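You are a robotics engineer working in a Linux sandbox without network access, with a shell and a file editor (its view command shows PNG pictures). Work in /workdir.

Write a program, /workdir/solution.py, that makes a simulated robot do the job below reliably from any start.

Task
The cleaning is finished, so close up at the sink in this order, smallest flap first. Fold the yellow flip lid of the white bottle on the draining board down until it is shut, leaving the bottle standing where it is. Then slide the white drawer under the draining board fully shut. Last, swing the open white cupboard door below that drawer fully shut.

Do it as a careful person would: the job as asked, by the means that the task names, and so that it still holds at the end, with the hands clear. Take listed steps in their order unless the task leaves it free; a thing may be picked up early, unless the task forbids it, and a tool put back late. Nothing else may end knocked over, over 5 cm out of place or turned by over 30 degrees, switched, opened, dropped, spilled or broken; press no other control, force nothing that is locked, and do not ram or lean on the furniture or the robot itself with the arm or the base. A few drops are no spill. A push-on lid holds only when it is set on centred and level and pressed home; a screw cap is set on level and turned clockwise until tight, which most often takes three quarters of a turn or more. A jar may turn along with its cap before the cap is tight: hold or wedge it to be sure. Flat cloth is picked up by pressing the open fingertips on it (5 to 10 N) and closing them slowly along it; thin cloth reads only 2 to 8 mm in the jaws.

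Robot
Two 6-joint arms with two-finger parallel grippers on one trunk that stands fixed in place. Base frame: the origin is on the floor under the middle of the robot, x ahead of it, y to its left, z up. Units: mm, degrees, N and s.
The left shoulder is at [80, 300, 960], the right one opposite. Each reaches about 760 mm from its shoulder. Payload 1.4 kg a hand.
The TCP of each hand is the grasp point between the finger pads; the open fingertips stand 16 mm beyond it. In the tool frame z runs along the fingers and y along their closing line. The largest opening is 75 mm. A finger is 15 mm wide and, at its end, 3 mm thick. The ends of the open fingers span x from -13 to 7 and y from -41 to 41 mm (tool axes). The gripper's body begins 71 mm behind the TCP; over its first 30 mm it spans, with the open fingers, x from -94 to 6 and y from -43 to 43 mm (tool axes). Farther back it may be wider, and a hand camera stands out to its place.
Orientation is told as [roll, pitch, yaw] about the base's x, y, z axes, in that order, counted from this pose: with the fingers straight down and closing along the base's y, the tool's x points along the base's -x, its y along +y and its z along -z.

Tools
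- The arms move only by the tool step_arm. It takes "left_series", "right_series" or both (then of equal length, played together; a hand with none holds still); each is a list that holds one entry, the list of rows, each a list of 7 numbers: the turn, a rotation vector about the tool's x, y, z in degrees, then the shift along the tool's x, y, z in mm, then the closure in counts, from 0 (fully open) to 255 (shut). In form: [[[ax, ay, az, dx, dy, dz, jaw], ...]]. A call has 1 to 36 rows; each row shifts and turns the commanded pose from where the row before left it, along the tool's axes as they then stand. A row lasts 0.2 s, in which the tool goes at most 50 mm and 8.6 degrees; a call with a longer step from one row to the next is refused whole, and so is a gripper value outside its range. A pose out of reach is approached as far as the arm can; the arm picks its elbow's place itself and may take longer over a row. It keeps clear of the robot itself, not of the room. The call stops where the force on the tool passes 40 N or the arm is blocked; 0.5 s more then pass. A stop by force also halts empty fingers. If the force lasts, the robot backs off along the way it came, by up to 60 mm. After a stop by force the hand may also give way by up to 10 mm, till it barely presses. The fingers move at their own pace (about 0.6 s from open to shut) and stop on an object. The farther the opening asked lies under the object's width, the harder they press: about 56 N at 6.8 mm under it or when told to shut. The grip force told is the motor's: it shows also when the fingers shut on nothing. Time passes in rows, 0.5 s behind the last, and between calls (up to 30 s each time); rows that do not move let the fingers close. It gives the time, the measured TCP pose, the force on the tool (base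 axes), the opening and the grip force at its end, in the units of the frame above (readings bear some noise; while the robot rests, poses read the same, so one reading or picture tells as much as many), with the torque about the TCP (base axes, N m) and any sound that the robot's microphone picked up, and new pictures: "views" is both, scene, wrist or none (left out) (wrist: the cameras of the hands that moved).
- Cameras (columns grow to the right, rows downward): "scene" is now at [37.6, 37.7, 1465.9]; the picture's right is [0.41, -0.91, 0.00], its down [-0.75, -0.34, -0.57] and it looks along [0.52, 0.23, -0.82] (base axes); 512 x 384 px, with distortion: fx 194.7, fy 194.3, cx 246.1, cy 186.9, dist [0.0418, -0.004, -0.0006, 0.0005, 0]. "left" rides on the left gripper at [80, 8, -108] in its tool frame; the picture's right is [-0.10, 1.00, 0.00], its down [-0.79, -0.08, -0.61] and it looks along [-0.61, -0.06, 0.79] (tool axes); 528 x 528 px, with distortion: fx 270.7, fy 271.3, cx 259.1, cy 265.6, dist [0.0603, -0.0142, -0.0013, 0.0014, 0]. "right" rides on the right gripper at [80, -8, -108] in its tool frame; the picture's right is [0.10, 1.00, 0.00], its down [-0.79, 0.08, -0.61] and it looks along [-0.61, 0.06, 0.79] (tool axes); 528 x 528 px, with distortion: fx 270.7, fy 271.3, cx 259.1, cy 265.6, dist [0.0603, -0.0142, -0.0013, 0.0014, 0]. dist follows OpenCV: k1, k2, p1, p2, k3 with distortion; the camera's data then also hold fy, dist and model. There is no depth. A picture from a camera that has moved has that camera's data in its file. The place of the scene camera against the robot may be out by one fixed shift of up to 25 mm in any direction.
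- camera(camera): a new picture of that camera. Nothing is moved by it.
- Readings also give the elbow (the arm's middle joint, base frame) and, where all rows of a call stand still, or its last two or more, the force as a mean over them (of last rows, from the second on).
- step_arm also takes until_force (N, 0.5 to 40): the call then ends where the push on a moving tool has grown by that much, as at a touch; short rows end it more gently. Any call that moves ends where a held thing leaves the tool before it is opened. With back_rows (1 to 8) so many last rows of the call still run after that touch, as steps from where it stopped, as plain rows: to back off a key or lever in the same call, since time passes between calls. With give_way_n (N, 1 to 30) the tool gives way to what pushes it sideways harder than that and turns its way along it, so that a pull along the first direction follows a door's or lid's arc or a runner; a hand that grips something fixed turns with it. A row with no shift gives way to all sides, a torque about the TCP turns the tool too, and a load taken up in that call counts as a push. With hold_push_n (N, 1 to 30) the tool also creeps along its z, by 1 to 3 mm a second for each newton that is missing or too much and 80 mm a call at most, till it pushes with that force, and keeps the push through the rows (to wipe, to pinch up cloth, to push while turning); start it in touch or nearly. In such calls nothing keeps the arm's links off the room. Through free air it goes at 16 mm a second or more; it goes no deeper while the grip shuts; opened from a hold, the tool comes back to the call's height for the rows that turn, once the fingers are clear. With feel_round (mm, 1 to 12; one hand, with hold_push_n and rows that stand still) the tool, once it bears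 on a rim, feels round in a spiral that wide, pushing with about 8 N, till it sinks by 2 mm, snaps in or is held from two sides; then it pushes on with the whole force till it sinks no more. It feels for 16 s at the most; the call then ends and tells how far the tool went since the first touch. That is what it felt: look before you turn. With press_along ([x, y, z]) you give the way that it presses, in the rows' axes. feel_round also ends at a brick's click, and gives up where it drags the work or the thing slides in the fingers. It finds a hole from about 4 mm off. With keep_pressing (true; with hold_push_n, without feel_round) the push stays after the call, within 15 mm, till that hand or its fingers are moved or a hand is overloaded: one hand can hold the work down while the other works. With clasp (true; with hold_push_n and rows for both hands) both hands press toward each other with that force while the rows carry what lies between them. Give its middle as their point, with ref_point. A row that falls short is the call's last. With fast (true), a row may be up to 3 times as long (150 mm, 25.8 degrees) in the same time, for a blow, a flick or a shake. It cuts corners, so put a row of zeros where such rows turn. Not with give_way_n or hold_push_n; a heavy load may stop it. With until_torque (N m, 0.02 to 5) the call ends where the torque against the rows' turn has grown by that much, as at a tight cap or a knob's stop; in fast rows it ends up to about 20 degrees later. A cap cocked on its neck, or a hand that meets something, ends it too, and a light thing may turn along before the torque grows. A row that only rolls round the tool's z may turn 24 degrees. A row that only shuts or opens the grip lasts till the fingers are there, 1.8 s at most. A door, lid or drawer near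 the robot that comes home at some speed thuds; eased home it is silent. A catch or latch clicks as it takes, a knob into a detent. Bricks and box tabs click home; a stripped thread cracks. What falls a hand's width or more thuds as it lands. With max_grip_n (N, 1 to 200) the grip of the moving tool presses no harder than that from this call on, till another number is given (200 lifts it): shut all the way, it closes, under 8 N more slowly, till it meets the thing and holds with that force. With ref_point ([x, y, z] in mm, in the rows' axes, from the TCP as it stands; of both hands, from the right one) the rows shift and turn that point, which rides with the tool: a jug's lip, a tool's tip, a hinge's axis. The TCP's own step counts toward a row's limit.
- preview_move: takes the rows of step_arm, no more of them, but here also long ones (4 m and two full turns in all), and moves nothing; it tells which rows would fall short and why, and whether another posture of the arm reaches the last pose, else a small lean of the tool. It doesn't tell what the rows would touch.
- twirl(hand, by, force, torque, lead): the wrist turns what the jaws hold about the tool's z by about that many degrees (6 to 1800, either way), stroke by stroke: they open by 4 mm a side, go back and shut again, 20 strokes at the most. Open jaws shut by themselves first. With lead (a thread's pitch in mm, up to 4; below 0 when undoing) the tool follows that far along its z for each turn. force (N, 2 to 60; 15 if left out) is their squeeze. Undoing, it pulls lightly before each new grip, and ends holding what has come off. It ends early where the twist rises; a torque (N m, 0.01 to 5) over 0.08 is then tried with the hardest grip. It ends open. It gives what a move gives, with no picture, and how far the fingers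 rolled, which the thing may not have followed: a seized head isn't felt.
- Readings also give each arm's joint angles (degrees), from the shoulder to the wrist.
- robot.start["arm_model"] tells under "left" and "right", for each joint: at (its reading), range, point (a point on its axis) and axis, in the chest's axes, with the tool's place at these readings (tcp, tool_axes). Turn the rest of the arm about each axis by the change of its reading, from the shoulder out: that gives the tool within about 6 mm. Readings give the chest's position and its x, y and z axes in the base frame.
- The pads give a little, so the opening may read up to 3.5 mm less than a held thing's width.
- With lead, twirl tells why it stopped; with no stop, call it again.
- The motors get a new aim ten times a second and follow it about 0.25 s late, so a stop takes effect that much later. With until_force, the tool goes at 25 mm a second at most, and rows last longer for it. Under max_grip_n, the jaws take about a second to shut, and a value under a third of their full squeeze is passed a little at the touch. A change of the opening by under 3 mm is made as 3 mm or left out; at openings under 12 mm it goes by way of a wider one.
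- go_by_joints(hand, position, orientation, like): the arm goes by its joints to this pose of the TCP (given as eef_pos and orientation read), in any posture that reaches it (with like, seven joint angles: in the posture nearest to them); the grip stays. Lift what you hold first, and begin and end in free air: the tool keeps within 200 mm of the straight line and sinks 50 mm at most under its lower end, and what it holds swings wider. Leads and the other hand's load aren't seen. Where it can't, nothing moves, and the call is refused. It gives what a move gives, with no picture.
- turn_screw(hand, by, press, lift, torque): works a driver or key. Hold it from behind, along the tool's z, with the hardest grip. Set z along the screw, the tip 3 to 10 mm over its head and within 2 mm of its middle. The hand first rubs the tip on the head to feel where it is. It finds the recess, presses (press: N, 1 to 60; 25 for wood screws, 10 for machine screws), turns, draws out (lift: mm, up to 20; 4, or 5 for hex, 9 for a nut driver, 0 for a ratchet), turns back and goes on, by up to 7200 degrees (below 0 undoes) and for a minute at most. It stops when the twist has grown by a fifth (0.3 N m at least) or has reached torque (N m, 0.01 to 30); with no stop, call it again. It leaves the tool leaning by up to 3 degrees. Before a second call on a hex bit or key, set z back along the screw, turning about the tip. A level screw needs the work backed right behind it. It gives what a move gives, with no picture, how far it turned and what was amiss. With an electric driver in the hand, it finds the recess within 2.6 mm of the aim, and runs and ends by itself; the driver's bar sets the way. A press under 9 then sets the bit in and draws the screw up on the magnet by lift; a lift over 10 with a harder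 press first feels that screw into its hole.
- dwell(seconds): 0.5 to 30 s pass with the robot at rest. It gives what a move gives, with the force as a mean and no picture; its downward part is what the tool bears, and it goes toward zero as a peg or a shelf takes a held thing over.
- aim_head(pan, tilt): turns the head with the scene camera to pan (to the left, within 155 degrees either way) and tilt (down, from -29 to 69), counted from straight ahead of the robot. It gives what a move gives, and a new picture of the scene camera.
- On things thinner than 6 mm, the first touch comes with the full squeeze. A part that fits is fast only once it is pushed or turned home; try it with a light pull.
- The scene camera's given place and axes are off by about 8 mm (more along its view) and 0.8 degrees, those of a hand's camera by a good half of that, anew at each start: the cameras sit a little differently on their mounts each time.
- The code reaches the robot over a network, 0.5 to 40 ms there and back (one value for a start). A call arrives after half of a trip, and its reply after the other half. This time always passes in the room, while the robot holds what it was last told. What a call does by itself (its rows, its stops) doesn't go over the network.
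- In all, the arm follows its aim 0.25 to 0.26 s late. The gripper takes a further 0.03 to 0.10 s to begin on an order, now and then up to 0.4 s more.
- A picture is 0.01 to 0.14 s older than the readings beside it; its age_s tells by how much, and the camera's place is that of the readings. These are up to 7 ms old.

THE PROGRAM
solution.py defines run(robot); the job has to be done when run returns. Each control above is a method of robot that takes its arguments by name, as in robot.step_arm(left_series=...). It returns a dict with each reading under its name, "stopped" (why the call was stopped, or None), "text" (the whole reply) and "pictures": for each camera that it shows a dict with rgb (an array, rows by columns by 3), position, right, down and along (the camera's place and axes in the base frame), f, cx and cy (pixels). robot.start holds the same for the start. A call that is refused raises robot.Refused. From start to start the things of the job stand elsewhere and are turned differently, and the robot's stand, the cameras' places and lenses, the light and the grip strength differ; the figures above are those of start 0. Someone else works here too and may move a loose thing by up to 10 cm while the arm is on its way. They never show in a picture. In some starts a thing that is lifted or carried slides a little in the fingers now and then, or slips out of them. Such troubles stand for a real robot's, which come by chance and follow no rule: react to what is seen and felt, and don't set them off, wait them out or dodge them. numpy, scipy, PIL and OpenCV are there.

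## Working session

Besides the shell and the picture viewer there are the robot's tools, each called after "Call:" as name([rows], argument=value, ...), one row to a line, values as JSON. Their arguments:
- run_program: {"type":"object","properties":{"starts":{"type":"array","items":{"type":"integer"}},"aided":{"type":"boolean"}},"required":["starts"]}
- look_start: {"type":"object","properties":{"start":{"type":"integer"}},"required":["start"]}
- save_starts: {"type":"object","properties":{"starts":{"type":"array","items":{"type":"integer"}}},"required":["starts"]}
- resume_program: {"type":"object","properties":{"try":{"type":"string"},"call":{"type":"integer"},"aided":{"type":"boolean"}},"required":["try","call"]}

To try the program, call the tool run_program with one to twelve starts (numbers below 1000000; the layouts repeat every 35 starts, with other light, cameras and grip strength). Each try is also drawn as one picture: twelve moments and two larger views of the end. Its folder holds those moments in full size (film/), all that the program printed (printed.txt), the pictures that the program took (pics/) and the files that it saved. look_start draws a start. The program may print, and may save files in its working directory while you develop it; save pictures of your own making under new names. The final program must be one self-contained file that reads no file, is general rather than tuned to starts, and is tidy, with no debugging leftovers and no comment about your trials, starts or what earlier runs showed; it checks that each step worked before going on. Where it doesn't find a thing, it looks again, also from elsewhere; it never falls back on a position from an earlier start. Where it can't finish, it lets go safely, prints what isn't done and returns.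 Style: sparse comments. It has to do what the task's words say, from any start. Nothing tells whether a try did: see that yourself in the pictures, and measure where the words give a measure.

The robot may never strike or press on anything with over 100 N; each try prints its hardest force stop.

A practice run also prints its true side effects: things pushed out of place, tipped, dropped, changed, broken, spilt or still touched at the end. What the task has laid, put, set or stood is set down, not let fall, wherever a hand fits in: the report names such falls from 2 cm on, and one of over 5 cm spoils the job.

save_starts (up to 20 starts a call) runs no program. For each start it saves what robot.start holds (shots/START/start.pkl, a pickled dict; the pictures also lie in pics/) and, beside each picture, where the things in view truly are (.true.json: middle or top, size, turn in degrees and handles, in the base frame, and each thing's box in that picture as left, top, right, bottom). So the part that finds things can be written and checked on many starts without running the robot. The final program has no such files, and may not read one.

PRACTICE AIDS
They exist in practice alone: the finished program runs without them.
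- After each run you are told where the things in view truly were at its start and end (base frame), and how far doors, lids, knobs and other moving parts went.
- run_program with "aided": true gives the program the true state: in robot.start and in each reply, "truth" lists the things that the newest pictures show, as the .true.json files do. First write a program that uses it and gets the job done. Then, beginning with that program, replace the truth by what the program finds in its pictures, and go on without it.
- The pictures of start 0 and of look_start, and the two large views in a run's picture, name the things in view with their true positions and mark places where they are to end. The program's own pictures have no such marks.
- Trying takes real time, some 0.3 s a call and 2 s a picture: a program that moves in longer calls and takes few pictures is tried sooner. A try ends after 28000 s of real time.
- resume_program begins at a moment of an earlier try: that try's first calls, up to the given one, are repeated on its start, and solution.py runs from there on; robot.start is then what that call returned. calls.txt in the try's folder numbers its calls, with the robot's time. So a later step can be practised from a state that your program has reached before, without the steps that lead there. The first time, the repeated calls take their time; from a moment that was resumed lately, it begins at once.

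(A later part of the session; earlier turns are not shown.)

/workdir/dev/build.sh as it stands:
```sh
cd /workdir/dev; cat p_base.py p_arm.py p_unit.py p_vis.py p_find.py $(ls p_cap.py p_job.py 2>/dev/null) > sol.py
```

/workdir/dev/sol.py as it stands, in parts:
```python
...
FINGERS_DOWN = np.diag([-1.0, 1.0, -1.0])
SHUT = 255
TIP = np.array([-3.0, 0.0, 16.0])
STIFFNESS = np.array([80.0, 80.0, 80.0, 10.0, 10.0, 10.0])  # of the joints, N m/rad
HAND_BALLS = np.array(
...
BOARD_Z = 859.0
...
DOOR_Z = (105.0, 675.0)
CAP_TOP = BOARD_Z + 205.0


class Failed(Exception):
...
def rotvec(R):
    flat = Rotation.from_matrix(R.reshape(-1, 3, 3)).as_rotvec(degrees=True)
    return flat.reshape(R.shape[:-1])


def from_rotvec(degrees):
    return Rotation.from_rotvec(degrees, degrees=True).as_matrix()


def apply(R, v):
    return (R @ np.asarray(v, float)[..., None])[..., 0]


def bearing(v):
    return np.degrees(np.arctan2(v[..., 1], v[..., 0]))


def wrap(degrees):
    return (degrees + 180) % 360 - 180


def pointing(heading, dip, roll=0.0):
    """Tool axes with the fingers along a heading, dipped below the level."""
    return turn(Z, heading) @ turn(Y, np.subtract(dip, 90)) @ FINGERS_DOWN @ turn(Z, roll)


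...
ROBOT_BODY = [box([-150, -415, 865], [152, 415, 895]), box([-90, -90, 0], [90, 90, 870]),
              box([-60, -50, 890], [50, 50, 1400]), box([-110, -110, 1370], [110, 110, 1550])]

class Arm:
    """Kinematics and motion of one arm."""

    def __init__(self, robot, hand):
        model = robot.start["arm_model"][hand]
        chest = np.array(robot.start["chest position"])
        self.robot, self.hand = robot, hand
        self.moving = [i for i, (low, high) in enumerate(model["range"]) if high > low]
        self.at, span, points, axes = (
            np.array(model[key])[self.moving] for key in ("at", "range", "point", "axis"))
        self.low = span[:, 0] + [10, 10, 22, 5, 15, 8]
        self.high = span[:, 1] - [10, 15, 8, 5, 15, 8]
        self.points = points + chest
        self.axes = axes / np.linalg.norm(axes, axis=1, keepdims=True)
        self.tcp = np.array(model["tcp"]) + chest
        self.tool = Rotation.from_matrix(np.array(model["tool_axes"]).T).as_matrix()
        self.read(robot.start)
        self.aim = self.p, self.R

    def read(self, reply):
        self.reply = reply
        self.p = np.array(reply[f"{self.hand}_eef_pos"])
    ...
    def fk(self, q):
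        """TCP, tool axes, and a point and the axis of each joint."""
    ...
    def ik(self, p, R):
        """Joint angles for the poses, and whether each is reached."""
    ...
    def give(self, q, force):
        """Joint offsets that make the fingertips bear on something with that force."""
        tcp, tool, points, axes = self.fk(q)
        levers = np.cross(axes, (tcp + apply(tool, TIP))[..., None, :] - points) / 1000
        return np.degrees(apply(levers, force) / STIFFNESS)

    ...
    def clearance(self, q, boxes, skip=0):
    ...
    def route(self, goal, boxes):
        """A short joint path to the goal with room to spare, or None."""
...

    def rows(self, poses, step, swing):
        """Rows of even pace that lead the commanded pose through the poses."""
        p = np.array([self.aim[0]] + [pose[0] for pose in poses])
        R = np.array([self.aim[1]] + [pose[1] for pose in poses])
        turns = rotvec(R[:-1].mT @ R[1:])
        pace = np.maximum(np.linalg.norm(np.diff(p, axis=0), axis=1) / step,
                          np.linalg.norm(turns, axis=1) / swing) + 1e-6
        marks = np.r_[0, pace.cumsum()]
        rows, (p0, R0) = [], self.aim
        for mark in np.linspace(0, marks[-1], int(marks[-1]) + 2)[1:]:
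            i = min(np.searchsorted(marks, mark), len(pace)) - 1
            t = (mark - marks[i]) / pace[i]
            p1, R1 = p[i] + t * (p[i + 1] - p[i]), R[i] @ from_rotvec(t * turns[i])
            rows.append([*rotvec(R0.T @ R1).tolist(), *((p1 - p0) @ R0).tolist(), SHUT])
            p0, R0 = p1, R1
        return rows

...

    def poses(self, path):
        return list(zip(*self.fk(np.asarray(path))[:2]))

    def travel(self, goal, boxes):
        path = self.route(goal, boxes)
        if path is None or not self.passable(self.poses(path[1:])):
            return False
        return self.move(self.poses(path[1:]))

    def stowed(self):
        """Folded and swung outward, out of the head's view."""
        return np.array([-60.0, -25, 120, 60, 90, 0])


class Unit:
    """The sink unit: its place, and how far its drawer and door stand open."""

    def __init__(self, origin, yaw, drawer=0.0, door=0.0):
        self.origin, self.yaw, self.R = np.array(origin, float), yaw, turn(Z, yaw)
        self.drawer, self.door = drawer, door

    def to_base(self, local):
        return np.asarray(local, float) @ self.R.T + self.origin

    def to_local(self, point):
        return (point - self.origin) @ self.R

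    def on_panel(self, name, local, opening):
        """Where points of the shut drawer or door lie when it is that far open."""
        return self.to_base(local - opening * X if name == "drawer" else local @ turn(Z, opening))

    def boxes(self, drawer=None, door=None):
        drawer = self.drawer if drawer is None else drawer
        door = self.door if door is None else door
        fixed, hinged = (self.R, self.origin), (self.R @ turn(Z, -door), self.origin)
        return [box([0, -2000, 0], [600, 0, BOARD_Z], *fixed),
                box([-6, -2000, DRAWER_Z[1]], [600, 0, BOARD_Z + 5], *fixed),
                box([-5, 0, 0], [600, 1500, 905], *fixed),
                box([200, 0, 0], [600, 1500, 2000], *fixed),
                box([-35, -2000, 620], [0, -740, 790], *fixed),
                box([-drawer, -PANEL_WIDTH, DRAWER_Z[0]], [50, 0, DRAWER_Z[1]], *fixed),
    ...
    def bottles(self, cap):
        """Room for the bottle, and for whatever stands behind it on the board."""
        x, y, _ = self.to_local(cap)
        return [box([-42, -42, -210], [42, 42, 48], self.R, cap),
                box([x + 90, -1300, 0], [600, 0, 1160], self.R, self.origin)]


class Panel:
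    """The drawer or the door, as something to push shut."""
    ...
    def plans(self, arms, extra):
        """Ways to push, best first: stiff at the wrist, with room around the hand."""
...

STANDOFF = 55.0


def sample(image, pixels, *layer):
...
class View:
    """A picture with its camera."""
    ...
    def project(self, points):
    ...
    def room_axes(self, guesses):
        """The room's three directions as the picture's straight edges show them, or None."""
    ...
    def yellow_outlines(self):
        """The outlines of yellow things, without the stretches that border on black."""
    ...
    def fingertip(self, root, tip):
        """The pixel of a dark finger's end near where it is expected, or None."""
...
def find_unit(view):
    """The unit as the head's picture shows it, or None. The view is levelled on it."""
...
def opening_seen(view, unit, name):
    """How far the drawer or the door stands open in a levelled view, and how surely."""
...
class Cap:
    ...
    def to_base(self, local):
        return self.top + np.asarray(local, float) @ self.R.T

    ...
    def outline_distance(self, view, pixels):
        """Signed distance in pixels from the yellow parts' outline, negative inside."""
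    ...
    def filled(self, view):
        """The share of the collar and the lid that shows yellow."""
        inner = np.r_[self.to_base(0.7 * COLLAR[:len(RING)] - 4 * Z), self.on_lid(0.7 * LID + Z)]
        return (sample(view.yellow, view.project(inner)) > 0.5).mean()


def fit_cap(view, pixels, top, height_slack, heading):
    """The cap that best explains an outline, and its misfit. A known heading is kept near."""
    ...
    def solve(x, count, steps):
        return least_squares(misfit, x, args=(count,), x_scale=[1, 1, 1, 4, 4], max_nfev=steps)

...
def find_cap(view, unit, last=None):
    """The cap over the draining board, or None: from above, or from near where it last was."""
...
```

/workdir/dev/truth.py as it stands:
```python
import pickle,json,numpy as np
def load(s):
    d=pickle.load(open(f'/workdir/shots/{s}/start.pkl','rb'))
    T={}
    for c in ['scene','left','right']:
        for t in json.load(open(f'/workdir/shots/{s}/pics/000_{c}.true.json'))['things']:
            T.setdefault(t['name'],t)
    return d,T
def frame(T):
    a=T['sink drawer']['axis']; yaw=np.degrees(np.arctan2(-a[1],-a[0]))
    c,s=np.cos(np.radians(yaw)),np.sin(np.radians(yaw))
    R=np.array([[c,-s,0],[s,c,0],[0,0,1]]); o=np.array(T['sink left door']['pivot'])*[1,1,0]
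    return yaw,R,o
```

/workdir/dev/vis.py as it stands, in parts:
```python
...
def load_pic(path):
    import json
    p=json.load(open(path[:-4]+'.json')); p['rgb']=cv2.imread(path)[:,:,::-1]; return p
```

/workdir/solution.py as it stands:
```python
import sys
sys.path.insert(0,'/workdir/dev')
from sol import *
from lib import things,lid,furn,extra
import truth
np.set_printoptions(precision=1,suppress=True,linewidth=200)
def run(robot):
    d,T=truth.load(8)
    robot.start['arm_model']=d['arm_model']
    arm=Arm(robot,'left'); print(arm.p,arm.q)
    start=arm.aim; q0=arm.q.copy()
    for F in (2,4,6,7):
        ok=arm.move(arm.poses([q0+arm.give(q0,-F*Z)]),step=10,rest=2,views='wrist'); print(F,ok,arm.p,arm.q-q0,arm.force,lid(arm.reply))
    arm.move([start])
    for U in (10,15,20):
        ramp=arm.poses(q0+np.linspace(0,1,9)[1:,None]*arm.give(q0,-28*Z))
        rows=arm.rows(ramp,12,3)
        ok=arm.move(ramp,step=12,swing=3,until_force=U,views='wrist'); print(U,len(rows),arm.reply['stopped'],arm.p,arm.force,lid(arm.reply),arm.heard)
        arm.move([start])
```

View /workdir/v/a.png

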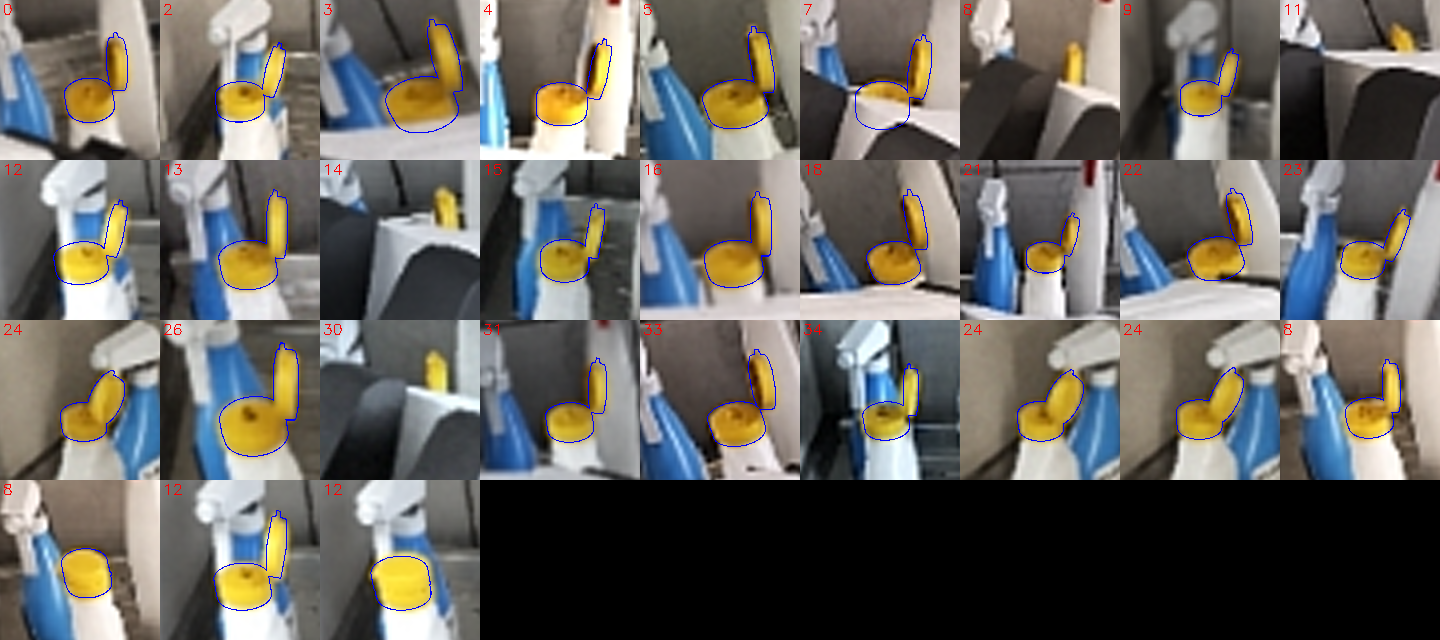

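```bash
cd /workdir/dev; python - <<'E'
s=open('p_arm.py').read()
a=s.index('    def rows(self')
s=s[:a]+'''    def poses(self, path):
        return list(zip(*self.fk(np.asarray(path))[:2]))

    def nearest(self, p, R):
        """The pose itself, or the nearest one within reach."""
        return self.fk(self.ik(p, R)[0])[:2]

    def step(self, rows, **options):
        """One call of step_arm; False where the arm was stopped or fell short."""
        self.read(self.robot.step_arm(**{f"{self.hand}_series": [rows]}, **options))
        self.heard += str(self.reply.get("heard", ""))
        note('   step', len(rows), self.reply["stopped"], [(k, v) for k, v in self.reply.items() if "short" in k]) if self.reply["stopped"] or any("short" in key for key in self.reply) else 0 #DEV
        if self.reply["stopped"] or any("short" in key for key in self.reply):
            self.aim = self.p, self.R
            return False
        return True

    def passable(self, poses):
        series = {f"{self.hand}_series": [rows_through([self.aim, *poses], 60, 10)]}
        return not any("would fall short" in key for key in self.robot.preview_move(**series))

    def move(self, poses, step=35.0, **options):
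        rows = rows_through([self.aim, *poses], step, 7)
        self.aim = poses[-1]
        return all(self.step(rows[i:i + 36], **options) for i in range(0, len(rows), 36))

    def settle(self, p, R):
        """Goes to a pose close by and makes up for the joints' sag and friction."""
        goal = aim = self.nearest(p, R)
        for _ in range(5):
            if not self.move([aim], 12) or np.linalg.norm(goal[0] - self.p) < 2:
                break
            aim = self.nearest(aim[0] + goal[0] - self.p, R)

    def travel(self, goal, boxes):
        """Goes round the boxes to the joint angles; False where there is no way."""
        path = self.route(goal, boxes)
        if path is None or not self.passable(self.poses(path[1:])):
            return False
        if not self.move(self.poses(path[1:])):
            raise Failed(f"the {self.hand} arm was held up on its way")
        return True

    def bear(self, force):
        """Bears for a moment on what the fingertips touch. The joints act as springs."""
        start = self.ik(*self.aim)[0]
        ramp = [self.aim, *self.poses(start + np.linspace(0, 1, 9)[1:, None] * self.give(self.q, force))]
        for pace in (4, 5, 6, 7):
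            rows = rows_through(ramp, 6 * pace, pace) + [STILL] * 3 + rows_through(ramp[::-1], 45, 7)
            if len(rows) <= 36:
                return self.passable(ramp[1:]) and self.step(rows)
        return False

    def fold_up(self):
        """Lifts the hand, draws it in and swings it out of the head's view."""
        lifted = self.ik(self.p + [-20, 0, 40], self.R)[0]
        drawn_in = STOWED * [0, 1, 1, 1, 1, 1]
        path = np.r_[np.linspace(lifted, drawn_in, 6), np.linspace(drawn_in, STOWED, 8)[1:]]
        if not self.move(self.poses(path)):
            raise Failed(f"the {self.hand} arm was held up on its way")
'''
s=s.replace('''

class Arm:''','''

def rows_through(poses, step, swing):
    """Rows of even pace that lead from the first pose through the others."""
    p, R = (np.array(part) for part in zip(*poses))
    turns = rotvec(R[:-1].mT @ R[1:])
    pace = np.maximum(np.linalg.norm(np.diff(p, axis=0), axis=1) / step,
                      np.linalg.norm(turns, axis=1) / swing) + 1e-6
    marks = np.r_[0, pace.cumsum()]
    rows, (p0, R0) = [], poses[0]
    for mark in np.linspace(0, marks[-1], int(marks[-1]) + 2)[1:]:
        i = min(np.searchsorted(marks, mark), len(pace)) - 1
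        t = (mark - marks[i]) / pace[i]
        p1, R1 = p[i] + t * (p[i + 1] - p[i]), R[i] @ from_rotvec(t * turns[i])
        rows.append([*rotvec(R0.T @ R1).tolist(), *((p1 - p0) @ R0).tolist(), SHUT])
        p0, R0 = p1, R1
    return rows


class Arm:''')
s=s.replace("        self.aim = self.p, self.R\n\n    def read","        self.aim = self.p, self.R\n        self.heard = \"\"\n\n    def read")
open('p_arm.py','w').write(s)
s=open('p_base.py').read()
s=s.replace("SHUT = 255\n","OPEN, SHUT = 0, 255\nSTILL = [0, 0, 0, 0, 0, 0, SHUT]\nSTOWED = np.array([-60.0, -25, 120, 60, 90, 0])\n")
s=s.replace("STIFFNESS =","PAD = np.array([6.0, 0.0, 14.0])  # the spot under the fingertips that bears on the lid\nOPEN_TIPS = np.array([[5.7, -38.6, 16.0], [5.7, 38.6, 16.0]])\nSTIFFNESS =")
s=s.replace("CAP_TOP = BOARD_Z + 205.0\n","CAP_TOP = BOARD_Z + 205.0\nSTANDOFF = 55.0\n")
s+='''
np.set_printoptions(precision=1, suppress=True, linewidth=200) #DEV
def note(*a): print(*[round(float(x), 2) if isinstance(x, (float, np.floating)) else x for x in a]) #DEV
'''
open('p_base.py','w').write(s)
s=open('p_unit.py').read().replace("\nSTANDOFF = 55.0\n","")
open('p_unit.py','w').write(s)
E
cat > p_job.py <<'E'


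class HandCamera:
    """A hand's camera, trued up on the hand's own fingertips and on the room's straight edges."""

    TILTS = from_rotvec(np.array(list(itertools.product(np.arange(-7.5, 8, 1.5), repeat=3))))

    def __init__(self, arm):
        self.arm, self.shift, self.tilt = arm, None, np.eye(3)

    def picture(self):
        self.arm.read(self.arm.robot.camera(camera=self.arm.hand))
        return View(self.arm.reply["pictures"][self.arm.hand])

    def calibrate(self):
        """Finds the camera's place on its mount from where it sees the open fingertips."""
        arm = self.arm
        arm.step([STILL[:6] + [OPEN]] * 2)
        view, tips = self.picture(), arm.p + OPEN_TIPS @ arm.R.T
        opened = arm.reply[f"{arm.hand}_width"] > 74
        arm.step([STILL])
        pixels = [view.fingertip(tip - 16 * arm.R[:, 2], tip) for tip in tips]
        if opened and all(pixel is not None for pixel in pixels):
            rays = view.rays(pixels)
            across = np.eye(3) - rays[:, :, None] * rays[:, None]
            shift = np.linalg.solve(across.sum(0), apply(across, tips).sum(0)) - view.position
            if np.linalg.norm(shift) < 30:
                self.shift = shift @ arm.R
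        note('calib', opened, self.shift) #DEV

    def view(self, unit):
        """A view that is true relative to the fingertips as they are read."""
        arm, view = self.arm, self.picture()
        axes = view.room_axes(self.TILTS @ unit.R)
        if axes is not None and np.linalg.norm(rotvec(unit.R @ axes.T)) < 10:
            self.tilt = unit.R @ axes.T
        if self.shift is not None:
            view.position += arm.R @ self.shift
        pad = arm.p + arm.R @ PAD
        view.position, view.R = pad + self.tilt @ (view.position - pad), self.tilt @ view.R
        return view


# Places of the finger pad as (along the fold, above the collar, drawn back along the fingers).
FAR_LOOK = (-20, 30, 150)
NEAR_LOOK = (-60, 25, 45)
FOLD = [(-60, 24, 0), (-18, 24, 0), (-4, 21, 0), (4, 17, 0)]
HOVER, TOUCH = (12, 22, 0), (12, 5, 0)
LID_FORCES = (10, 15, 20, 25, 30, 34, 37)


class LidPlan:
    """A way to hold the level hand at the cap: its axes, and where along the hinge it bears."""

    def __init__(self, arm, R, aside):
        self.arm, self.R, self.aside = arm, R, aside

    def pose(self, cap, place):
        along, above, back = place
        local = np.stack(np.broadcast_arrays(along, self.aside, above), -1)
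        return cap.to_base(local) - apply(self.R, PAD + back * Z), self.R

    @classmethod
    def ranked(cls, arms, unit, cap):
        """Best first: dipped so that the tips bear, and about square to the fold."""
        slant, dip, aside = np.array(list(itertools.product(
            range(-125, 126, 5), (10, 7, 4, 2, 0, -2, -5), (0, -8, 8))), float).T
        R, found = pointing(cap.heading + slant, dip), []
        for arm in arms:
            good = np.ones(len(R), bool)
            for place in FAR_LOOK, FOLD[0], HOVER:
                q, reached = arm.ik(*cls(arm, R, aside).pose(cap, place))
                good &= reached & (arm.clearance(q, unit.boxes() + ROBOT_BODY) > 25)
            cost = (10 - dip + np.abs(np.abs(slant) - 80) / 10 + np.maximum(np.abs(slant) - 90, 0) / 3
                    + np.abs(q[:, 4] - 90) / 20 + np.abs(aside) / 4)
            found += [(cost[i], cls(arm, R[i], aside[i])) for i in np.flatnonzero(good)]
        return [plan for _, plan in sorted(found, key=lambda pair: pair[0])]


class Job:
    def __init__(self, robot):
        self.robot = robot
        self.arms = [Arm(robot, hand) for hand in ("left", "right")]
        self.cameras = {arm: HandCamera(arm) for arm in self.arms}
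        self.pan = robot.start["head pan, tilt"][0]
        self.head_shift = np.zeros(3)
        self.unit = self.cap = None

    def obstacles(self):
        return self.unit.boxes() + (self.unit.bottles(self.cap.top) if self.cap else [])

    def stow(self, but=None):
        for arm in self.arms:
            if arm is not but and np.abs(arm.q - STOWED).max() > 8:
                if not arm.travel(STOWED, self.obstacles()):
                    raise Failed(f"there is no way back for the {arm.hand} arm")

    def survey(self, want_cap=False):
        """Finds the unit, its drawer and its door with the head; returns the cap if it is seen."""
        seen = False
        for turned, tilt in (0, 52), (-15, 45), (15, 58), (-40, 50), (40, 50), (-80, 50), (80, 50):
            reply = self.robot.aim_head(pan=float(np.clip(self.pan + turned, -150, 150)), tilt=tilt)
            view = View(reply["pictures"]["scene"])
            view.position += self.head_shift
            unit = find_unit(view)
            if unit is None:
                note('no unit') #DEV
                continue
            (unit.drawer, drawer_sure), (unit.door, door_sure) = (
                opening_seen(view, unit, name) for name in ("drawer", "door"))
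            note('unit', unit.origin[:2], unit.yaw, view.fits[0][0], 'drawer', unit.drawer, drawer_sure, 'door', unit.door, door_sure) #DEV
            if drawer_sure > 0.45 and door_sure > 0.35:
                self.unit, seen = unit, True
                cap = find_cap(view, unit) if want_cap else None
                if cap: note(' cap', cap.top, wrap(cap.heading - unit.yaw), cap.angle, cap.misfit) #DEV
                if cap or not want_cap:
                    return cap
        if not seen:
            raise Failed("the sink unit is not to be seen")
        return None

    def look_at_cap(self, plan):
        """Updates the cap from the hand's camera and tells how far it was from its place."""
        cap = find_cap(self.cameras[plan.arm].view(self.unit), self.unit, self.cap)
        if cap is None:
            raise Failed("the bottle's cap is not to be seen")
        moved = np.linalg.norm(cap.top - self.cap.top) + abs(wrap(cap.heading - self.cap.heading)) / 3
        self.cap = cap
        note(' look', cap.top, 'hd', wrap(cap.heading - self.unit.yaw), 'ang', cap.angle, 'mis', cap.misfit, 'pad', (plan.arm.p + plan.arm.R @ PAD - cap.top) @ cap.R, 'tilt', rotvec(self.cameras[plan.arm].tilt) @ plan.R, TRUE(plan.arm.reply)) #DEV
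        return moved

    def go_near_cap(self, place):
        for plan in LidPlan.ranked(self.arms, self.unit, self.cap)[:6]:
            self.stow(but=plan.arm)
            if plan.arm.travel(plan.arm.ik(*plan.pose(self.cap, place))[0], self.obstacles()):
                note('plan', plan.arm.hand, 'slant', wrap(bearing(plan.R[:, 2]) - self.cap.heading), 'dip', -np.degrees(np.arcsin(plan.R[2, 2])), plan.aside) #DEV
                return plan
        raise Failed("the bottle is out of reach")

    def approach_cap(self):
        """Comes up to the cap in steps, and starts over if it is not where it was."""
        place = FAR_LOOK
        for _ in range(8):
            plan = self.go_near_cap(place)
            if place is FAR_LOOK and self.cameras[plan.arm].shift is None:
                self.cameras[plan.arm].calibrate()
            moved = self.look_at_cap(plan)
            if place is NEAR_LOOK and moved < 15:
                return plan
            place = NEAR_LOOK if moved < 60 else FAR_LOOK
        raise Failed("the bottle does not stay in one place")

    def fold_lid(self, plan):
        arm = plan.arm
        arm.settle(*plan.pose(self.cap, FOLD[0]))
        if self.look_at_cap(plan) > 15:
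            raise Failed("the bottle has been moved")
        arm.move([arm.nearest(*plan.pose(self.cap, place)) for place in FOLD[1:]], 7)
        if self.look_at_cap(plan) > 15 or self.cap.angle > 40:
            raise Failed("the lid did not fold down")

    def touch_lid(self, plan):
        """Lays the fingertips on the lid near its free edge, unless they lie there."""
        arm = plan.arm
        for _ in range(4):
            miss = plan.pose(self.cap, TOUCH)[0] - arm.p
            if np.linalg.norm(miss[:2]) < 4 and self.cap.angle < 9:
                return
            arm.move([arm.nearest(arm.aim[0] + (plan.pose(self.cap, HOVER)[0] - arm.p) * Z, plan.R)], 7)
            arm.settle(*plan.pose(self.cap, HOVER))
            arm.move([arm.nearest(arm.aim[0] - (HOVER[1] - TOUCH[1]) * Z, plan.R)], 5)
            if self.look_at_cap(plan) > 15:
                raise Failed("the bottle has been moved")
        if np.linalg.norm((plan.pose(self.cap, TOUCH)[0] - arm.p)[:2]) > 7:
            raise Failed("the fingers could not be laid on the lid")

    def lid_is_shut(self, arm):
        return self.cap.angle < (3.5 if "click" in arm.heard else 1.0)

    def shut_lid(self):
        self.cap = self.survey(want_cap=True)
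        if self.cap is None:
            raise Failed("the bottle's cap is not to be seen")
        plan = self.approach_cap()
        arm = plan.arm
        arm.heard = ""
        try:
            if self.cap.angle > 15:
                self.fold_lid(plan)
            for force in LID_FORCES:
                self.touch_lid(plan)
                arm.bear(-force * Z)
                note('press', force, arm.heard) #DEV
                self.look_at_cap(plan)
                if self.lid_is_shut(arm):
                    break
        finally:
            lifted = arm.aim[0] + 18 * Z
            arm.move([arm.nearest(lifted - back * plan.R[:, 2], plan.R) for back in (0, 130)], 20)
        self.look_at_cap(plan)
        if not self.lid_is_shut(arm):
            raise Failed("the lid does not snap shut")
        self.stow()
        self.match_head_to_hand()

    def match_head_to_hand(self):
        """Takes out the head camera's shift, from where it and the hand see the cap."""
        cap = self.survey(want_cap=True)
        if cap and np.linalg.norm((self.cap.top - cap.top)[:2]) < 45:
            shift = (self.cap.top - cap.top) * [1, 1, 0]
            self.head_shift += shift
            self.unit.origin += shift
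            note('head shift', shift, self.unit.origin) #DEV

    def push(self, panel, force):
        """Eases the panel home with the shut fingertips until it goes no farther."""
        opening = panel.opening()
        for _, gap, arm, choice in panel.plans(self.arms, self.unit.bottles(self.cap.top))[:6]:
            if arm.travel(arm.ik(*panel.pose(choice, opening, STANDOFF))[0], self.obstacles()):
                break
        else:
            raise Failed(f"the {panel.name} is out of reach")
        note('push', panel.name, arm.hand, choice, gap) #DEV
        arm.heard = ""
        path = [panel.pose(choice, opening, 15), panel.pose(choice, opening / 2, 15), panel.pose(choice, 0, 15)]
        free = arm.move(path, 6, until_force=20)
        stalls = 0
        for depth in range(8, -42, -7):
            if not free or stalls == 2:
                break
            before = arm.tip
            free = arm.move([arm.nearest(*panel.pose(choice, 0, depth))], 4, until_force=15)
            stalls = stalls + 1 if (arm.tip - before) @ self.unit.R[:, 0] < 3.5 else 0
            note('  ', depth, self.unit.to_local(arm.tip), arm.force @ self.unit.R, arm.heard, TRUE(arm.reply)) #DEV
        if force:
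            arm.bear(force * self.unit.R[:, 0])
        arm.move([arm.nearest(arm.p - STANDOFF * self.unit.R[:, 0], arm.aim[1])], 15)

    def shut_panel(self, name, leeway):
        for force in (0, 15, 25, 33):
            self.push(Panel(self.unit, name), force)
            self.stow()
            self.survey()
            if getattr(self.unit, name) < leeway:
                return
        raise Failed(f"the {name} does not go fully shut")


def TRUE(r): #DEV
    t = r.get('truth') or [] #DEV
    t = t['things'] if isinstance(t, dict) else t #DEV
    return [x.get('now', x['centre']) for x in t if x['name'] in ('cream cleaner flip lid', 'cream cleaner', 'sink drawer', 'sink left door')] #DEV


def run(robot):
    job = Job(robot)
    try:
        for arm in job.arms:
            arm.fold_up()
        job.shut_lid()
        job.shut_panel("drawer", 9)
        job.shut_panel("door", 4)
        print('DONE') #DEV
    except Failed as failure:
        print("FAILED", failure)
E
sh build.sh; cp sol.py ../solution.py; python - <<'E'
import truth
d,T=truth.load(0); print([k for k in d]); print(list(T))
E
```

```text
['stopped', 'text', 't', 'left_eef_pos', 'left_orientation', 'left_contact_force', 'left_torque', 'left_width', 'left_gripper_force', 'left_joint angles', 'left_elbow', 'right_eef_pos', 'right_orientation', 'right_contact_force', 'right_torque', 'right_width', 'right_gripper_force', 'right_joint angles', 'right_elbow', 'chest position', 'chest axes', 'head pan, tilt', 'pictures', 'arm_model']
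['cream cleaner flip lid', 'sink drawer', 'sink left door', 'sink plug', 'cream cleaner', 'glass cleaner trigger', 'glass cleaner', 'dish brush', 'bike cleaner', 'bike cleaner trigger', 'dresser right drawer']
```

Call:
run_program(starts=[8,24,12], aided=true)

```text
start 8: the program crashed; ended at 0 s after 0 calls; force stops 0; side effects: none; picture: runs/011_start8/film.png
truly, at the start (base frame, mm): cream cleaner flip lid middle [481.0, 513.0, 1085.0], turned to 100.0 degrees (shut 0.0, open 150.0); sink drawer middle [472.0, 419.0, 734.0], slid to 60.0 (shut 0.0, open 334.0); sink left door middle [351.0, 311.0, 390.0], turned to 20.0 degrees (shut 0.0, open 95.0); sink plug middle [327.0, 444.0, 719.0], turned -135.0 degrees; dish brush middle [589.0, 394.0, 724.0], turned -135.0 degrees; bike cleaner middle [640.0, 606.0, 1001.0], turned -55.0 degrees; glass cleaner middle [538.0, 681.0, 961.0], turned -55.0 degrees; bike cleaner trigger middle [615.0, 589.0, 1096.0], turned to -0.0 degrees (shut 0.0, open 22.0); chain oil middle [753.0, 534.0, 970.0], turned -55.0 degrees
truly, at the end (base frame, mm): cream cleaner flip lid middle [481.0, 513.0, 1085.0], turned to 100.0 degrees (shut 0.0, open 150.0); sink drawer middle [472.0, 419.0, 734.0], slid to 60.0 (shut 0.0, open 334.0); sink left door middle [351.0, 311.0, 390.0], turned to 20.0 degrees (shut 0.0, open 95.0); sink plug middle [327.0, 444.0, 719.0], turned -135.0 degrees; dish brush middle [589.0, 394.0, 724.0], turned -135.0 degrees; bike cleaner middle [640.0, 606.0, 1001.0], turned -55.0 degrees; glass cleaner middle [538.0, 681.0, 961.0], turned -55.0 degrees; bike cleaner trigger middle [615.0, 589.0, 1096.0], turned to -0.0 degrees (shut 0.0, open 22.0); chain oil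 middle [753.0, 534.0, 970.0], turned -55.0 degrees
truly, parts that move: cream cleaner flip lid turns from 0 (shut) to 150 (open) degrees: 100 at the start, 100 to 100 on the way, 100 at the end; sink drawer slides from 0 (shut) to 334 (open) mm: 60 at the start, 60 to 60 on the way, 60 at the end; sink left door turns from 0 (shut) to 95 (open) degrees: 20 at the start, 20 to 20 on the way, 20 at the end; bike cleaner trigger turns from 0 (shut) to 22 (open) degrees: -0 at the start, -0 to -0 on the way, -0 at the end
Traceback (most recent call last):
  File "solution.py", line 891, in run
    arm.fold_up()
    ~~~~~~~~~~~^^
  File "solution.py", line 255, in fold_up
    if not self.move(self.poses(path)):
           ~~~~~~~~~^^^^^^^^^^^^^^^^^^
  File "solution.py", line 219, in move
    rows = rows_through([self.aim, *poses], step, 7)
           ^^^^^^^^^^^^
NameError: name 'rows_through' is not defined

start 24: the program crashed; ended at 0 s after 0 calls; force stops 0; side effects: none; picture: runs/011_start24/film.png
truly, at the start (base frame, mm): cream cleaner flip lid middle [776.0, -171.0, 1085.0], turned to 100.0 degrees (shut 0.0, open 150.0); sink drawer middle [737.0, -154.0, 734.0], slid to 60.0 (shut 0.0, open 334.0); sink left door middle [629.0, -33.0, 390.0], turned to 20.0 degrees (shut 0.0, open 95.0); dish brush middle [712.0, -270.0, 724.0], turned 135.0 degrees; sink middle door middle [385.0, -375.0, 467.0], turned to 0.0 degrees (shut 0.0, open 95.0); cream cleaner middle [795.0, -152.0, 962.0], turned 135.0 degrees
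truly, at the end (base frame, mm): cream cleaner flip lid middle [776.0, -171.0, 1085.0], turned to 100.0 degrees (shut 0.0, open 150.0); sink drawer middle [737.0, -154.0, 734.0], slid to 60.0 (shut 0.0, open 334.0); sink left door middle [629.0, -33.0, 390.0], turned to 20.0 degrees (shut 0.0, open 95.0); dish brush middle [712.0, -270.0, 724.0], turned 135.0 degrees; sink middle door middle [385.0, -375.0, 467.0], turned to 0.0 degrees (shut 0.0, open 95.0); cream cleaner middle [795.0, -152.0, 962.0], turned 135.0 degrees
truly, parts that move: cream cleaner flip lid turns from 0 (shut) to 150 (open) degrees: 100 at the start, 100 to 100 on the way, 100 at the end; sink drawer slides from 0 (shut) to 334 (open) mm: 60 at the start, 60 to 60 on the way, 60 at the end; sink left door turns from 0 (shut) to 95 (open) degrees: 20 at the start, 20 to 20 on the way, 20 at the end; sink middle door turns from 0 (shut) to 95 (open) degrees: 0 at the start, 0 to 0 on the way, 0 at the end
Traceback (most recent call last):
  File "solution.py", line 891, in run
    arm.fold_up()
    ~~~~~~~~~~~^^
  File "solution.py", line 255, in fold_up
    if not self.move(self.poses(path)):
           ~~~~~~~~~^^^^^^^^^^^^^^^^^^
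  File "solution.py", line 219, in move
    rows = rows_through([self.aim, *poses], step, 7)
           ^^^^^^^^^^^^
NameError: name 'rows_through' is not defined

start 12: the program crashed; ended at 0 s after 0 calls; force stops 0; side effects: none; picture: runs/011_start12/film.png
truly, at the start (base frame, mm): cream cleaner flip lid middle [783.0, 223.0, 1085.0], turned to 100.0 degrees (shut 0.0, open 150.0); sink drawer middle [780.0, 163.0, 734.0], slid to 60.0 (shut 0.0, open 334.0); sink left door middle [618.0, 171.0, 390.0], turned to 20.0 degrees (shut 0.0, open 95.0); cream cleaner middle [783.0, 250.0, 962.0], turned -180.0 degrees
truly, at the end (base frame, mm): cream cleaner flip lid middle [783.0, 223.0, 1085.0], turned to 100.0 degrees (shut 0.0, open 150.0); sink drawer middle [780.0, 163.0, 734.0], slid to 60.0 (shut 0.0, open 334.0); sink left door middle [618.0, 171.0, 390.0], turned to 20.0 degrees (shut 0.0, open 95.0); cream cleaner middle [783.0, 250.0, 962.0], turned -180.0 degrees
truly, parts that move: cream cleaner flip lid turns from 0 (shut) to 150 (open) degrees: 100 at the start, 100 to 100 on the way, 100 at the end; sink drawer slides from 0 (shut) to 334 (open) mm: 60 at the start, 60 to 60 on the way, 60 at the end; sink left door turns from 0 (shut) to 95 (open) degrees: 20 at the start, 20 to 20 on the way, 20 at the end
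Traceback (most recent call last):
  File "solution.py", line 891, in run
    arm.fold_up()
    ~~~~~~~~~~~^^
  File "solution.py", line 255, in fold_up
    if not self.move(self.poses(path)):
           ~~~~~~~~~^^^^^^^^^^^^^^^^^^
  File "solution.py", line 219, in move
    rows = rows_through([self.aim, *poses], step, 7)
           ^^^^^^^^^^^^
NameError: name 'rows_through' is not defined
```

```bash
cd /workdir/dev; head -3 p_arm.py | cat -A | cut -c1-60; python - <<'E'
s=open('p_arm.py').read().lstrip('\n')
s='''

def rows_through(poses, step, swing):
    """Rows of even pace that lead from the first pose through the others."""
    p, R = (np.array(part) for part in zip(*poses))
    turns = rotvec(R[:-1].mT @ R[1:])
    pace = np.maximum(np.linalg.norm(np.diff(p, axis=0), axis=1) / step,
                      np.linalg.norm(turns, axis=1) / swing) + 1e-6
    marks = np.r_[0, pace.cumsum()]
    rows, (p0, R0) = [], poses[0]
    for mark in np.linspace(0, marks[-1], int(marks[-1]) + 2)[1:]:
        i = min(np.searchsorted(marks, mark), len(pace)) - 1
        t = (mark - marks[i]) / pace[i]
        p1, R1 = p[i] + t * (p[i + 1] - p[i]), R[i] @ from_rotvec(t * turns[i])
        rows.append([*rotvec(R0.T @ R1).tolist(), *((p1 - p0) @ R0).tolist(), SHUT])
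        p0, R0 = p1, R1
    return rows


'''+s
open('p_arm.py','w').write(s)
E
cat > lint.py <<'E'
import sys,ast,builtins,runpy,re
src=open(sys.argv[1]).read(); g=runpy.run_path(sys.argv[1]); tree=ast.parse(src)
for f in ast.walk(tree):
    if isinstance(f,ast.FunctionDef) and (f in tree.body or any(f in c.body for c in tree.body if isinstance(c,ast.ClassDef))):
        local={n.id for n in ast.walk(f) if isinstance(n,ast.Name) and isinstance(n.ctx,ast.Store)}|{n.arg for n in ast.walk(f) if isinstance(n,ast.arg)}|{n.name for n in ast.walk(f) if isinstance(n,(ast.FunctionDef,ast.ExceptHandler))}
        for n in ast.walk(f):
            if isinstance(n,ast.Name) and n.id not in local and n.id not in g and not hasattr(builtins,n.id): print('undefined',n.id,n.lineno)
        if len(re.findall(r'\b'+f.name+r'\b',src))<2 and f.name not in('run','__init__'): print('unused',f.name)
for k in g:
    if not k.startswith('__') and k!='run' and len(re.findall(r'\b'+k+r'\b',src))<2: print('unused',k)
for n in ast.walk(tree):
    if isinstance(n,ast.Attribute) and isinstance(n.value,ast.Name) and n.value.id in('self','arm','unit','plan','panel','cap','view','job') and not re.search(r'def '+n.attr+r'\b|\.'+n.attr+r'\b[^\n=]*=|\b'+n.attr+' =',src): print('attr?',n.attr,n.lineno)
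E
echo 'python lint.py sol.py; cp sol.py ../solution.py' >> build.sh; sh build.sh; wc -l sol.py
```

```text
$
class Arm:$
    """Kinematics and motion of one arm."""$
915 sol.py
```

Call:
run_program(starts=[8], aided=true)

```text
start 8: the program crashed; ended at 15 s after 7 calls; force stops 0; side effects: none; picture: runs/012_start8/film.png
truly, at the start (base frame, mm): cream cleaner flip lid middle [481.0, 513.0, 1085.0], turned to 100.0 degrees (shut 0.0, open 150.0); sink drawer middle [472.0, 419.0, 734.0], slid to 60.0 (shut 0.0, open 334.0); sink left door middle [351.0, 311.0, 390.0], turned to 20.0 degrees (shut 0.0, open 95.0); sink plug middle [327.0, 444.0, 719.0], turned -135.0 degrees; dish brush middle [589.0, 394.0, 724.0], turned -135.0 degrees; bike cleaner middle [640.0, 606.0, 1001.0], turned -55.0 degrees; glass cleaner middle [538.0, 681.0, 961.0], turned -55.0 degrees; bike cleaner trigger middle [615.0, 589.0, 1096.0], turned to -0.0 degrees (shut 0.0, open 22.0); chain oil middle [753.0, 534.0, 970.0], turned -55.0 degrees
truly, at the end (base frame, mm): cream cleaner flip lid middle [481.0, 513.0, 1085.0], turned to 100.0 degrees (shut 0.0, open 150.0); sink drawer middle [472.0, 419.0, 734.0], slid to 60.0 (shut 0.0, open 334.0); sink left door middle [351.0, 311.0, 390.0], turned to 20.0 degrees (shut 0.0, open 95.0); cream cleaner middle [462.0, 532.0, 962.0], turned -135.0 degrees; bike cleaner trigger middle [615.0, 589.0, 1096.0], turned to -0.0 degrees (shut 0.0, open 22.0); glass cleaner trigger middle [513.0, 663.0, 1016.0], turned to -0.0 degrees (shut 0.0, open 22.0); glass cleaner middle [538.0, 681.0, 961.0], turned -55.0 degrees; bike cleaner middle [640.0, 606.0, 1001.0], turned -55.0 degrees; chain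 oil button middle [753.0, 534.0, 1095.0], slid to -0.0 (shut 0.0, open 4.0)
truly, parts that move: cream cleaner flip lid turns from 0 (shut) to 150 (open) degrees: 100 at the start, 100 to 100 on the way, 100 at the end; sink drawer slides from 0 (shut) to 334 (open) mm: 60 at the start, 60 to 60 on the way, 60 at the end; sink left door turns from 0 (shut) to 95 (open) degrees: 20 at the start, 20 to 20 on the way, 20 at the end; bike cleaner trigger turns from 0 (shut) to 22 (open) degrees: -0 at the start, -0 to -0 on the way, -0 at the end; dresser right drawer slides from 0 (shut) to 322 (open) mm: 0 at the start, 0 to 0 on the way, 0 at the end; descaler spray trigger turns from 0 (shut) to 22 (open) degrees: -0 at the start, -0 to -0 on the way, -0 at the end; glass cleaner trigger turns from 0 (shut) to 22 (open) degrees: -0 at the start, -0 to -0 on the way, -0 at the end; chain oil button slides from 0 (shut) to 4 (open) mm: -0 at the start, -0 to -0 on the way, -0 at the end
unit [262.1 475.2] 45.35 0.67 drawer 61.5 0.69 door 20.5 0.49
 cap [ 468.9  512.8 1064. ] 75.97 91.5 0.14
plan left slant -80.0 dip 10.0 0.0
Traceback (most recent call last):
  File "solution.py", line 910, in run
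    job.shut_lid()
    ~~~~~~~~~~~~^^
  File "solution.py", line 834, in shut_lid
    plan = self.approach_cap()
  File "solution.py", line 796, in approach_cap
    self.cameras[plan.arm].calibrate()
    ~~~~~~~~~~~~~~~~~~~~~~~~~~~~~~~~^^
  File "solution.py", line 669, in calibrate
    view, tips = self.picture(), arm.p + OPEN_TIPS @ arm.R.T
                 ~~~~~~~~~~~~^^
  File "solution.py", line 662, in picture
    self.arm.read(self.arm.robot.camera(camera=self.arm.hand))
    ~~~~~~~~~~~~~^^^^^^^^^^^^^^^^^^^^^^^^^^^^^^^^^^^^^^^^^^^^^
  File "solution.py", line 125, in read
    self.p = np.array(reply[f"{self.hand}_eef_pos"])
                      ~~~~~^^^^^^^^^^^^^^^^^^^^^^^^
KeyError: 'left_eef_pos'
```

```bash
cd /workdir/dev; python - <<'E'
s=open('p_job.py').read()
s=s.replace('''    def picture(self):
        self.arm.read(self.arm.robot.camera(camera=self.arm.hand))
''','''    def picture(self, jaw=SHUT):
        self.arm.step([STILL[:6] + [jaw]], views="wrist")
''').replace('''        arm.step([STILL[:6] + [OPEN]] * 2)
        view, tips = self.picture(), arm.p''','''        arm.step([STILL[:6] + [OPEN]])
        view, tips = self.picture(OPEN), arm.p''')
open('p_job.py','w').write(s)
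E
sh build.sh
```

```text
(no output)
```

Call:
run_program(starts=[8], aided=true)

```text
start 8: the program ran to its end; ended at 32 s after 20 calls; force stops 0; side effects: none; picture: runs/013_start8/film.png
truly, at the start (base frame, mm): cream cleaner flip lid middle [481.0, 513.0, 1085.0], turned to 100.0 degrees (shut 0.0, open 150.0); sink drawer middle [472.0, 419.0, 734.0], slid to 60.0 (shut 0.0, open 334.0); sink left door middle [351.0, 311.0, 390.0], turned to 20.0 degrees (shut 0.0, open 95.0); sink plug middle [327.0, 444.0, 719.0], turned -135.0 degrees; dish brush middle [589.0, 394.0, 724.0], turned -135.0 degrees; bike cleaner middle [640.0, 606.0, 1001.0], turned -55.0 degrees; glass cleaner middle [538.0, 681.0, 961.0], turned -55.0 degrees; bike cleaner trigger middle [615.0, 589.0, 1096.0], turned to -0.0 degrees (shut 0.0, open 22.0); chain oil middle [753.0, 534.0, 970.0], turned -55.0 degrees
truly, at the end (base frame, mm): cream cleaner flip lid middle [462.0, 532.0, 1072.0], turned to 7.9 degrees (shut 0.0, open 150.0); sink drawer middle [472.0, 419.0, 734.0], slid to 60.0 (shut 0.0, open 334.0); sink left door middle [351.0, 311.0, 390.0], turned to 20.0 degrees (shut 0.0, open 95.0); cream cleaner middle [462.0, 532.0, 962.0], turned -135.0 degrees; bike cleaner trigger middle [615.0, 589.0, 1096.0], turned to -0.0 degrees (shut 0.0, open 22.0); glass cleaner trigger middle [513.0, 663.0, 1016.0], turned to -0.0 degrees (shut 0.0, open 22.0); glass cleaner middle [538.0, 681.0, 961.0], turned -55.0 degrees; bike cleaner middle [640.0, 606.0, 1001.0], turned -55.0 degrees; chain oil button middle [753.0, 534.0, 1095.0], slid to -0.0 (shut 0.0, open 4.0); chain oil middle [753.0, 534.0, 970.0], turned -55.0 degrees
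truly, parts that move: cream cleaner flip lid turns from 0 (shut) to 150 (open) degrees: 100 at the start, 7.9 to 100 on the way, 7.9 at the end; sink drawer slides from 0 (shut) to 334 (open) mm: 60 at the start, 60 to 60 on the way, 60 at the end; sink left door turns from 0 (shut) to 95 (open) degrees: 20 at the start, 20 to 20 on the way, 20 at the end; bike cleaner trigger turns from 0 (shut) to 22 (open) degrees: -0 at the start, -0 to -0 on the way, -0 at the end; dresser right drawer slides from 0 (shut) to 322 (open) mm: 0 at the start, 0 to 0 on the way, 0 at the end; descaler spray trigger turns from 0 (shut) to 22 (open) degrees: -0 at the start, -0 to -0 on the way, -0 at the end; glass cleaner trigger turns from 0 (shut) to 22 (open) degrees: -0 at the start, -0 to -0 on the way, -0 at the end; chain oil button slides from 0 (shut) to 4 (open) mm: -0 at the start, -0 to -0 on the way, -0 at the end
unit [263.8 475. ] 45.32 0.67 drawer 60.0 0.69 door 20.5 0.55
 cap [ 468.5  512.6 1064. ] 75.64 92.01 0.12
plan left slant -80.0 dip 10.0 0.0
calib True [ 1.8 -4.3 -1.8]
 look [ 471.9  539.1 1058.9] hd 89.33 ang 100.69 mis 1.04 pad [-25.6 173.5  60.1] tilt [ 0.2 -1.4 -1.4] [100.0, 60.0, 20.0, [462.0, 532.0, 962.0]]
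plan left slant -80.0 dip 10.0 0.0
 look [ 464.8  535.5 1059.6] hd 89.8 ang 100.19 mis 0.91 pad [-70.5  39.6  28.4] tilt [ 0.6 -1.  -1.4] [100.0, 60.0, 20.0, [462.0, 532.0, 962.0]]
 look [ 464.9  534.5 1059.7] hd 89.63 ang 99.89 mis 0.99 pad [-59.   -1.6  23.8] tilt [ 0.3 -1.  -1.4] [100.0, 60.0, 20.0, [462.0, 532.0, 962.0]]
FAILED the bottle's cap is not to be seen
```

```bash
cd /workdir/dev; cat > tdbg.py <<'E'
from sol import *; import sol,truth,sys,glob,re
from vis import load_pic
tiles=[]
for f in sys.argv[1:]:
    s=int(re.search(r'start(\d+)',f).group(1))%35
    d,T=truth.load(s); yaw,S,o=truth.frame(T)
    top=np.array(T['cream cleaner flip lid']['pivot'])+S@[0,20,-2]
    v=View(load_pic(f)); M=v.room_axes(HandCamera.TILTS@S); v.R=S@M.T@v.R
    c0=v.project(top); cs=sorted(v.yellow_outlines(),key=lambda c:np.linalg.norm(c.mean(0)-c0)); px=cs[0]
    t=v.position+v.rays(px.mean(0))[0]*np.linalg.norm(top-v.position)
    cap,m=fit_cap(v,px,t,150,yaw+90)
    print(f[-30:],len(cs),(cap.top-top)@S,'hd %.1f ang %.1f mis %.2f fill %.2f'%(wrap(cap.heading-yaw),cap.angle,m,cap.filled(v)))
    c=px.mean(0).astype(int); g=np.stack(np.meshgrid(np.arange(-75,75,.4),np.arange(-75,75,.4)),-1)+c; n=len(g)
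    im=cv2.remap(v.rgb,g.astype('f4'),None,cv2.INTER_CUBIC)[:,:,::-1].copy()
    dd=cap.outline_distance(v,g.reshape(-1,2)).reshape(g.shape[:2]); im[np.abs(dd)<0.2]=(255,0,0); pp=((px-c+75)*2.5).round().astype(int); pp=pp[((pp>=0)&(pp<n)).all(1)]; im[pp[:,1],pp[:,0]]=(0,0,255); tiles.append(im[::-1,::-1])
k=min(4,len(tiles)); tiles+=[tiles[0]*0]*(-len(tiles)%k)
cv2.imwrite('../v/a.png',np.vstack([np.hstack(tiles[i:i+k]) for i in range(0,len(tiles),k)]))
E
python tdbg.py $(ls ../runs/013_start8/pics/*left.png | tail -4)
```

```text
s/013_start8/pics/011_left.png 1 [13.5  1.7 -0.3] hd 89.3 ang 100.7 mis 1.03 fill 0.93
s/013_start8/pics/015_left.png 1 [ 5.3  4.3 -0.2] hd 89.8 ang 100.2 mis 0.91 fill 0.97
s/013_start8/pics/021_left.png 1 [ 4.4  4.4 -0.3] hd 89.6 ang 99.9 mis 0.99 fill 0.98
s/013_start8/pics/023_left.png 1 [3.7 2.8 0.1] hd 92.8 ang 7.5 mis 1.64 fill 0.84
```

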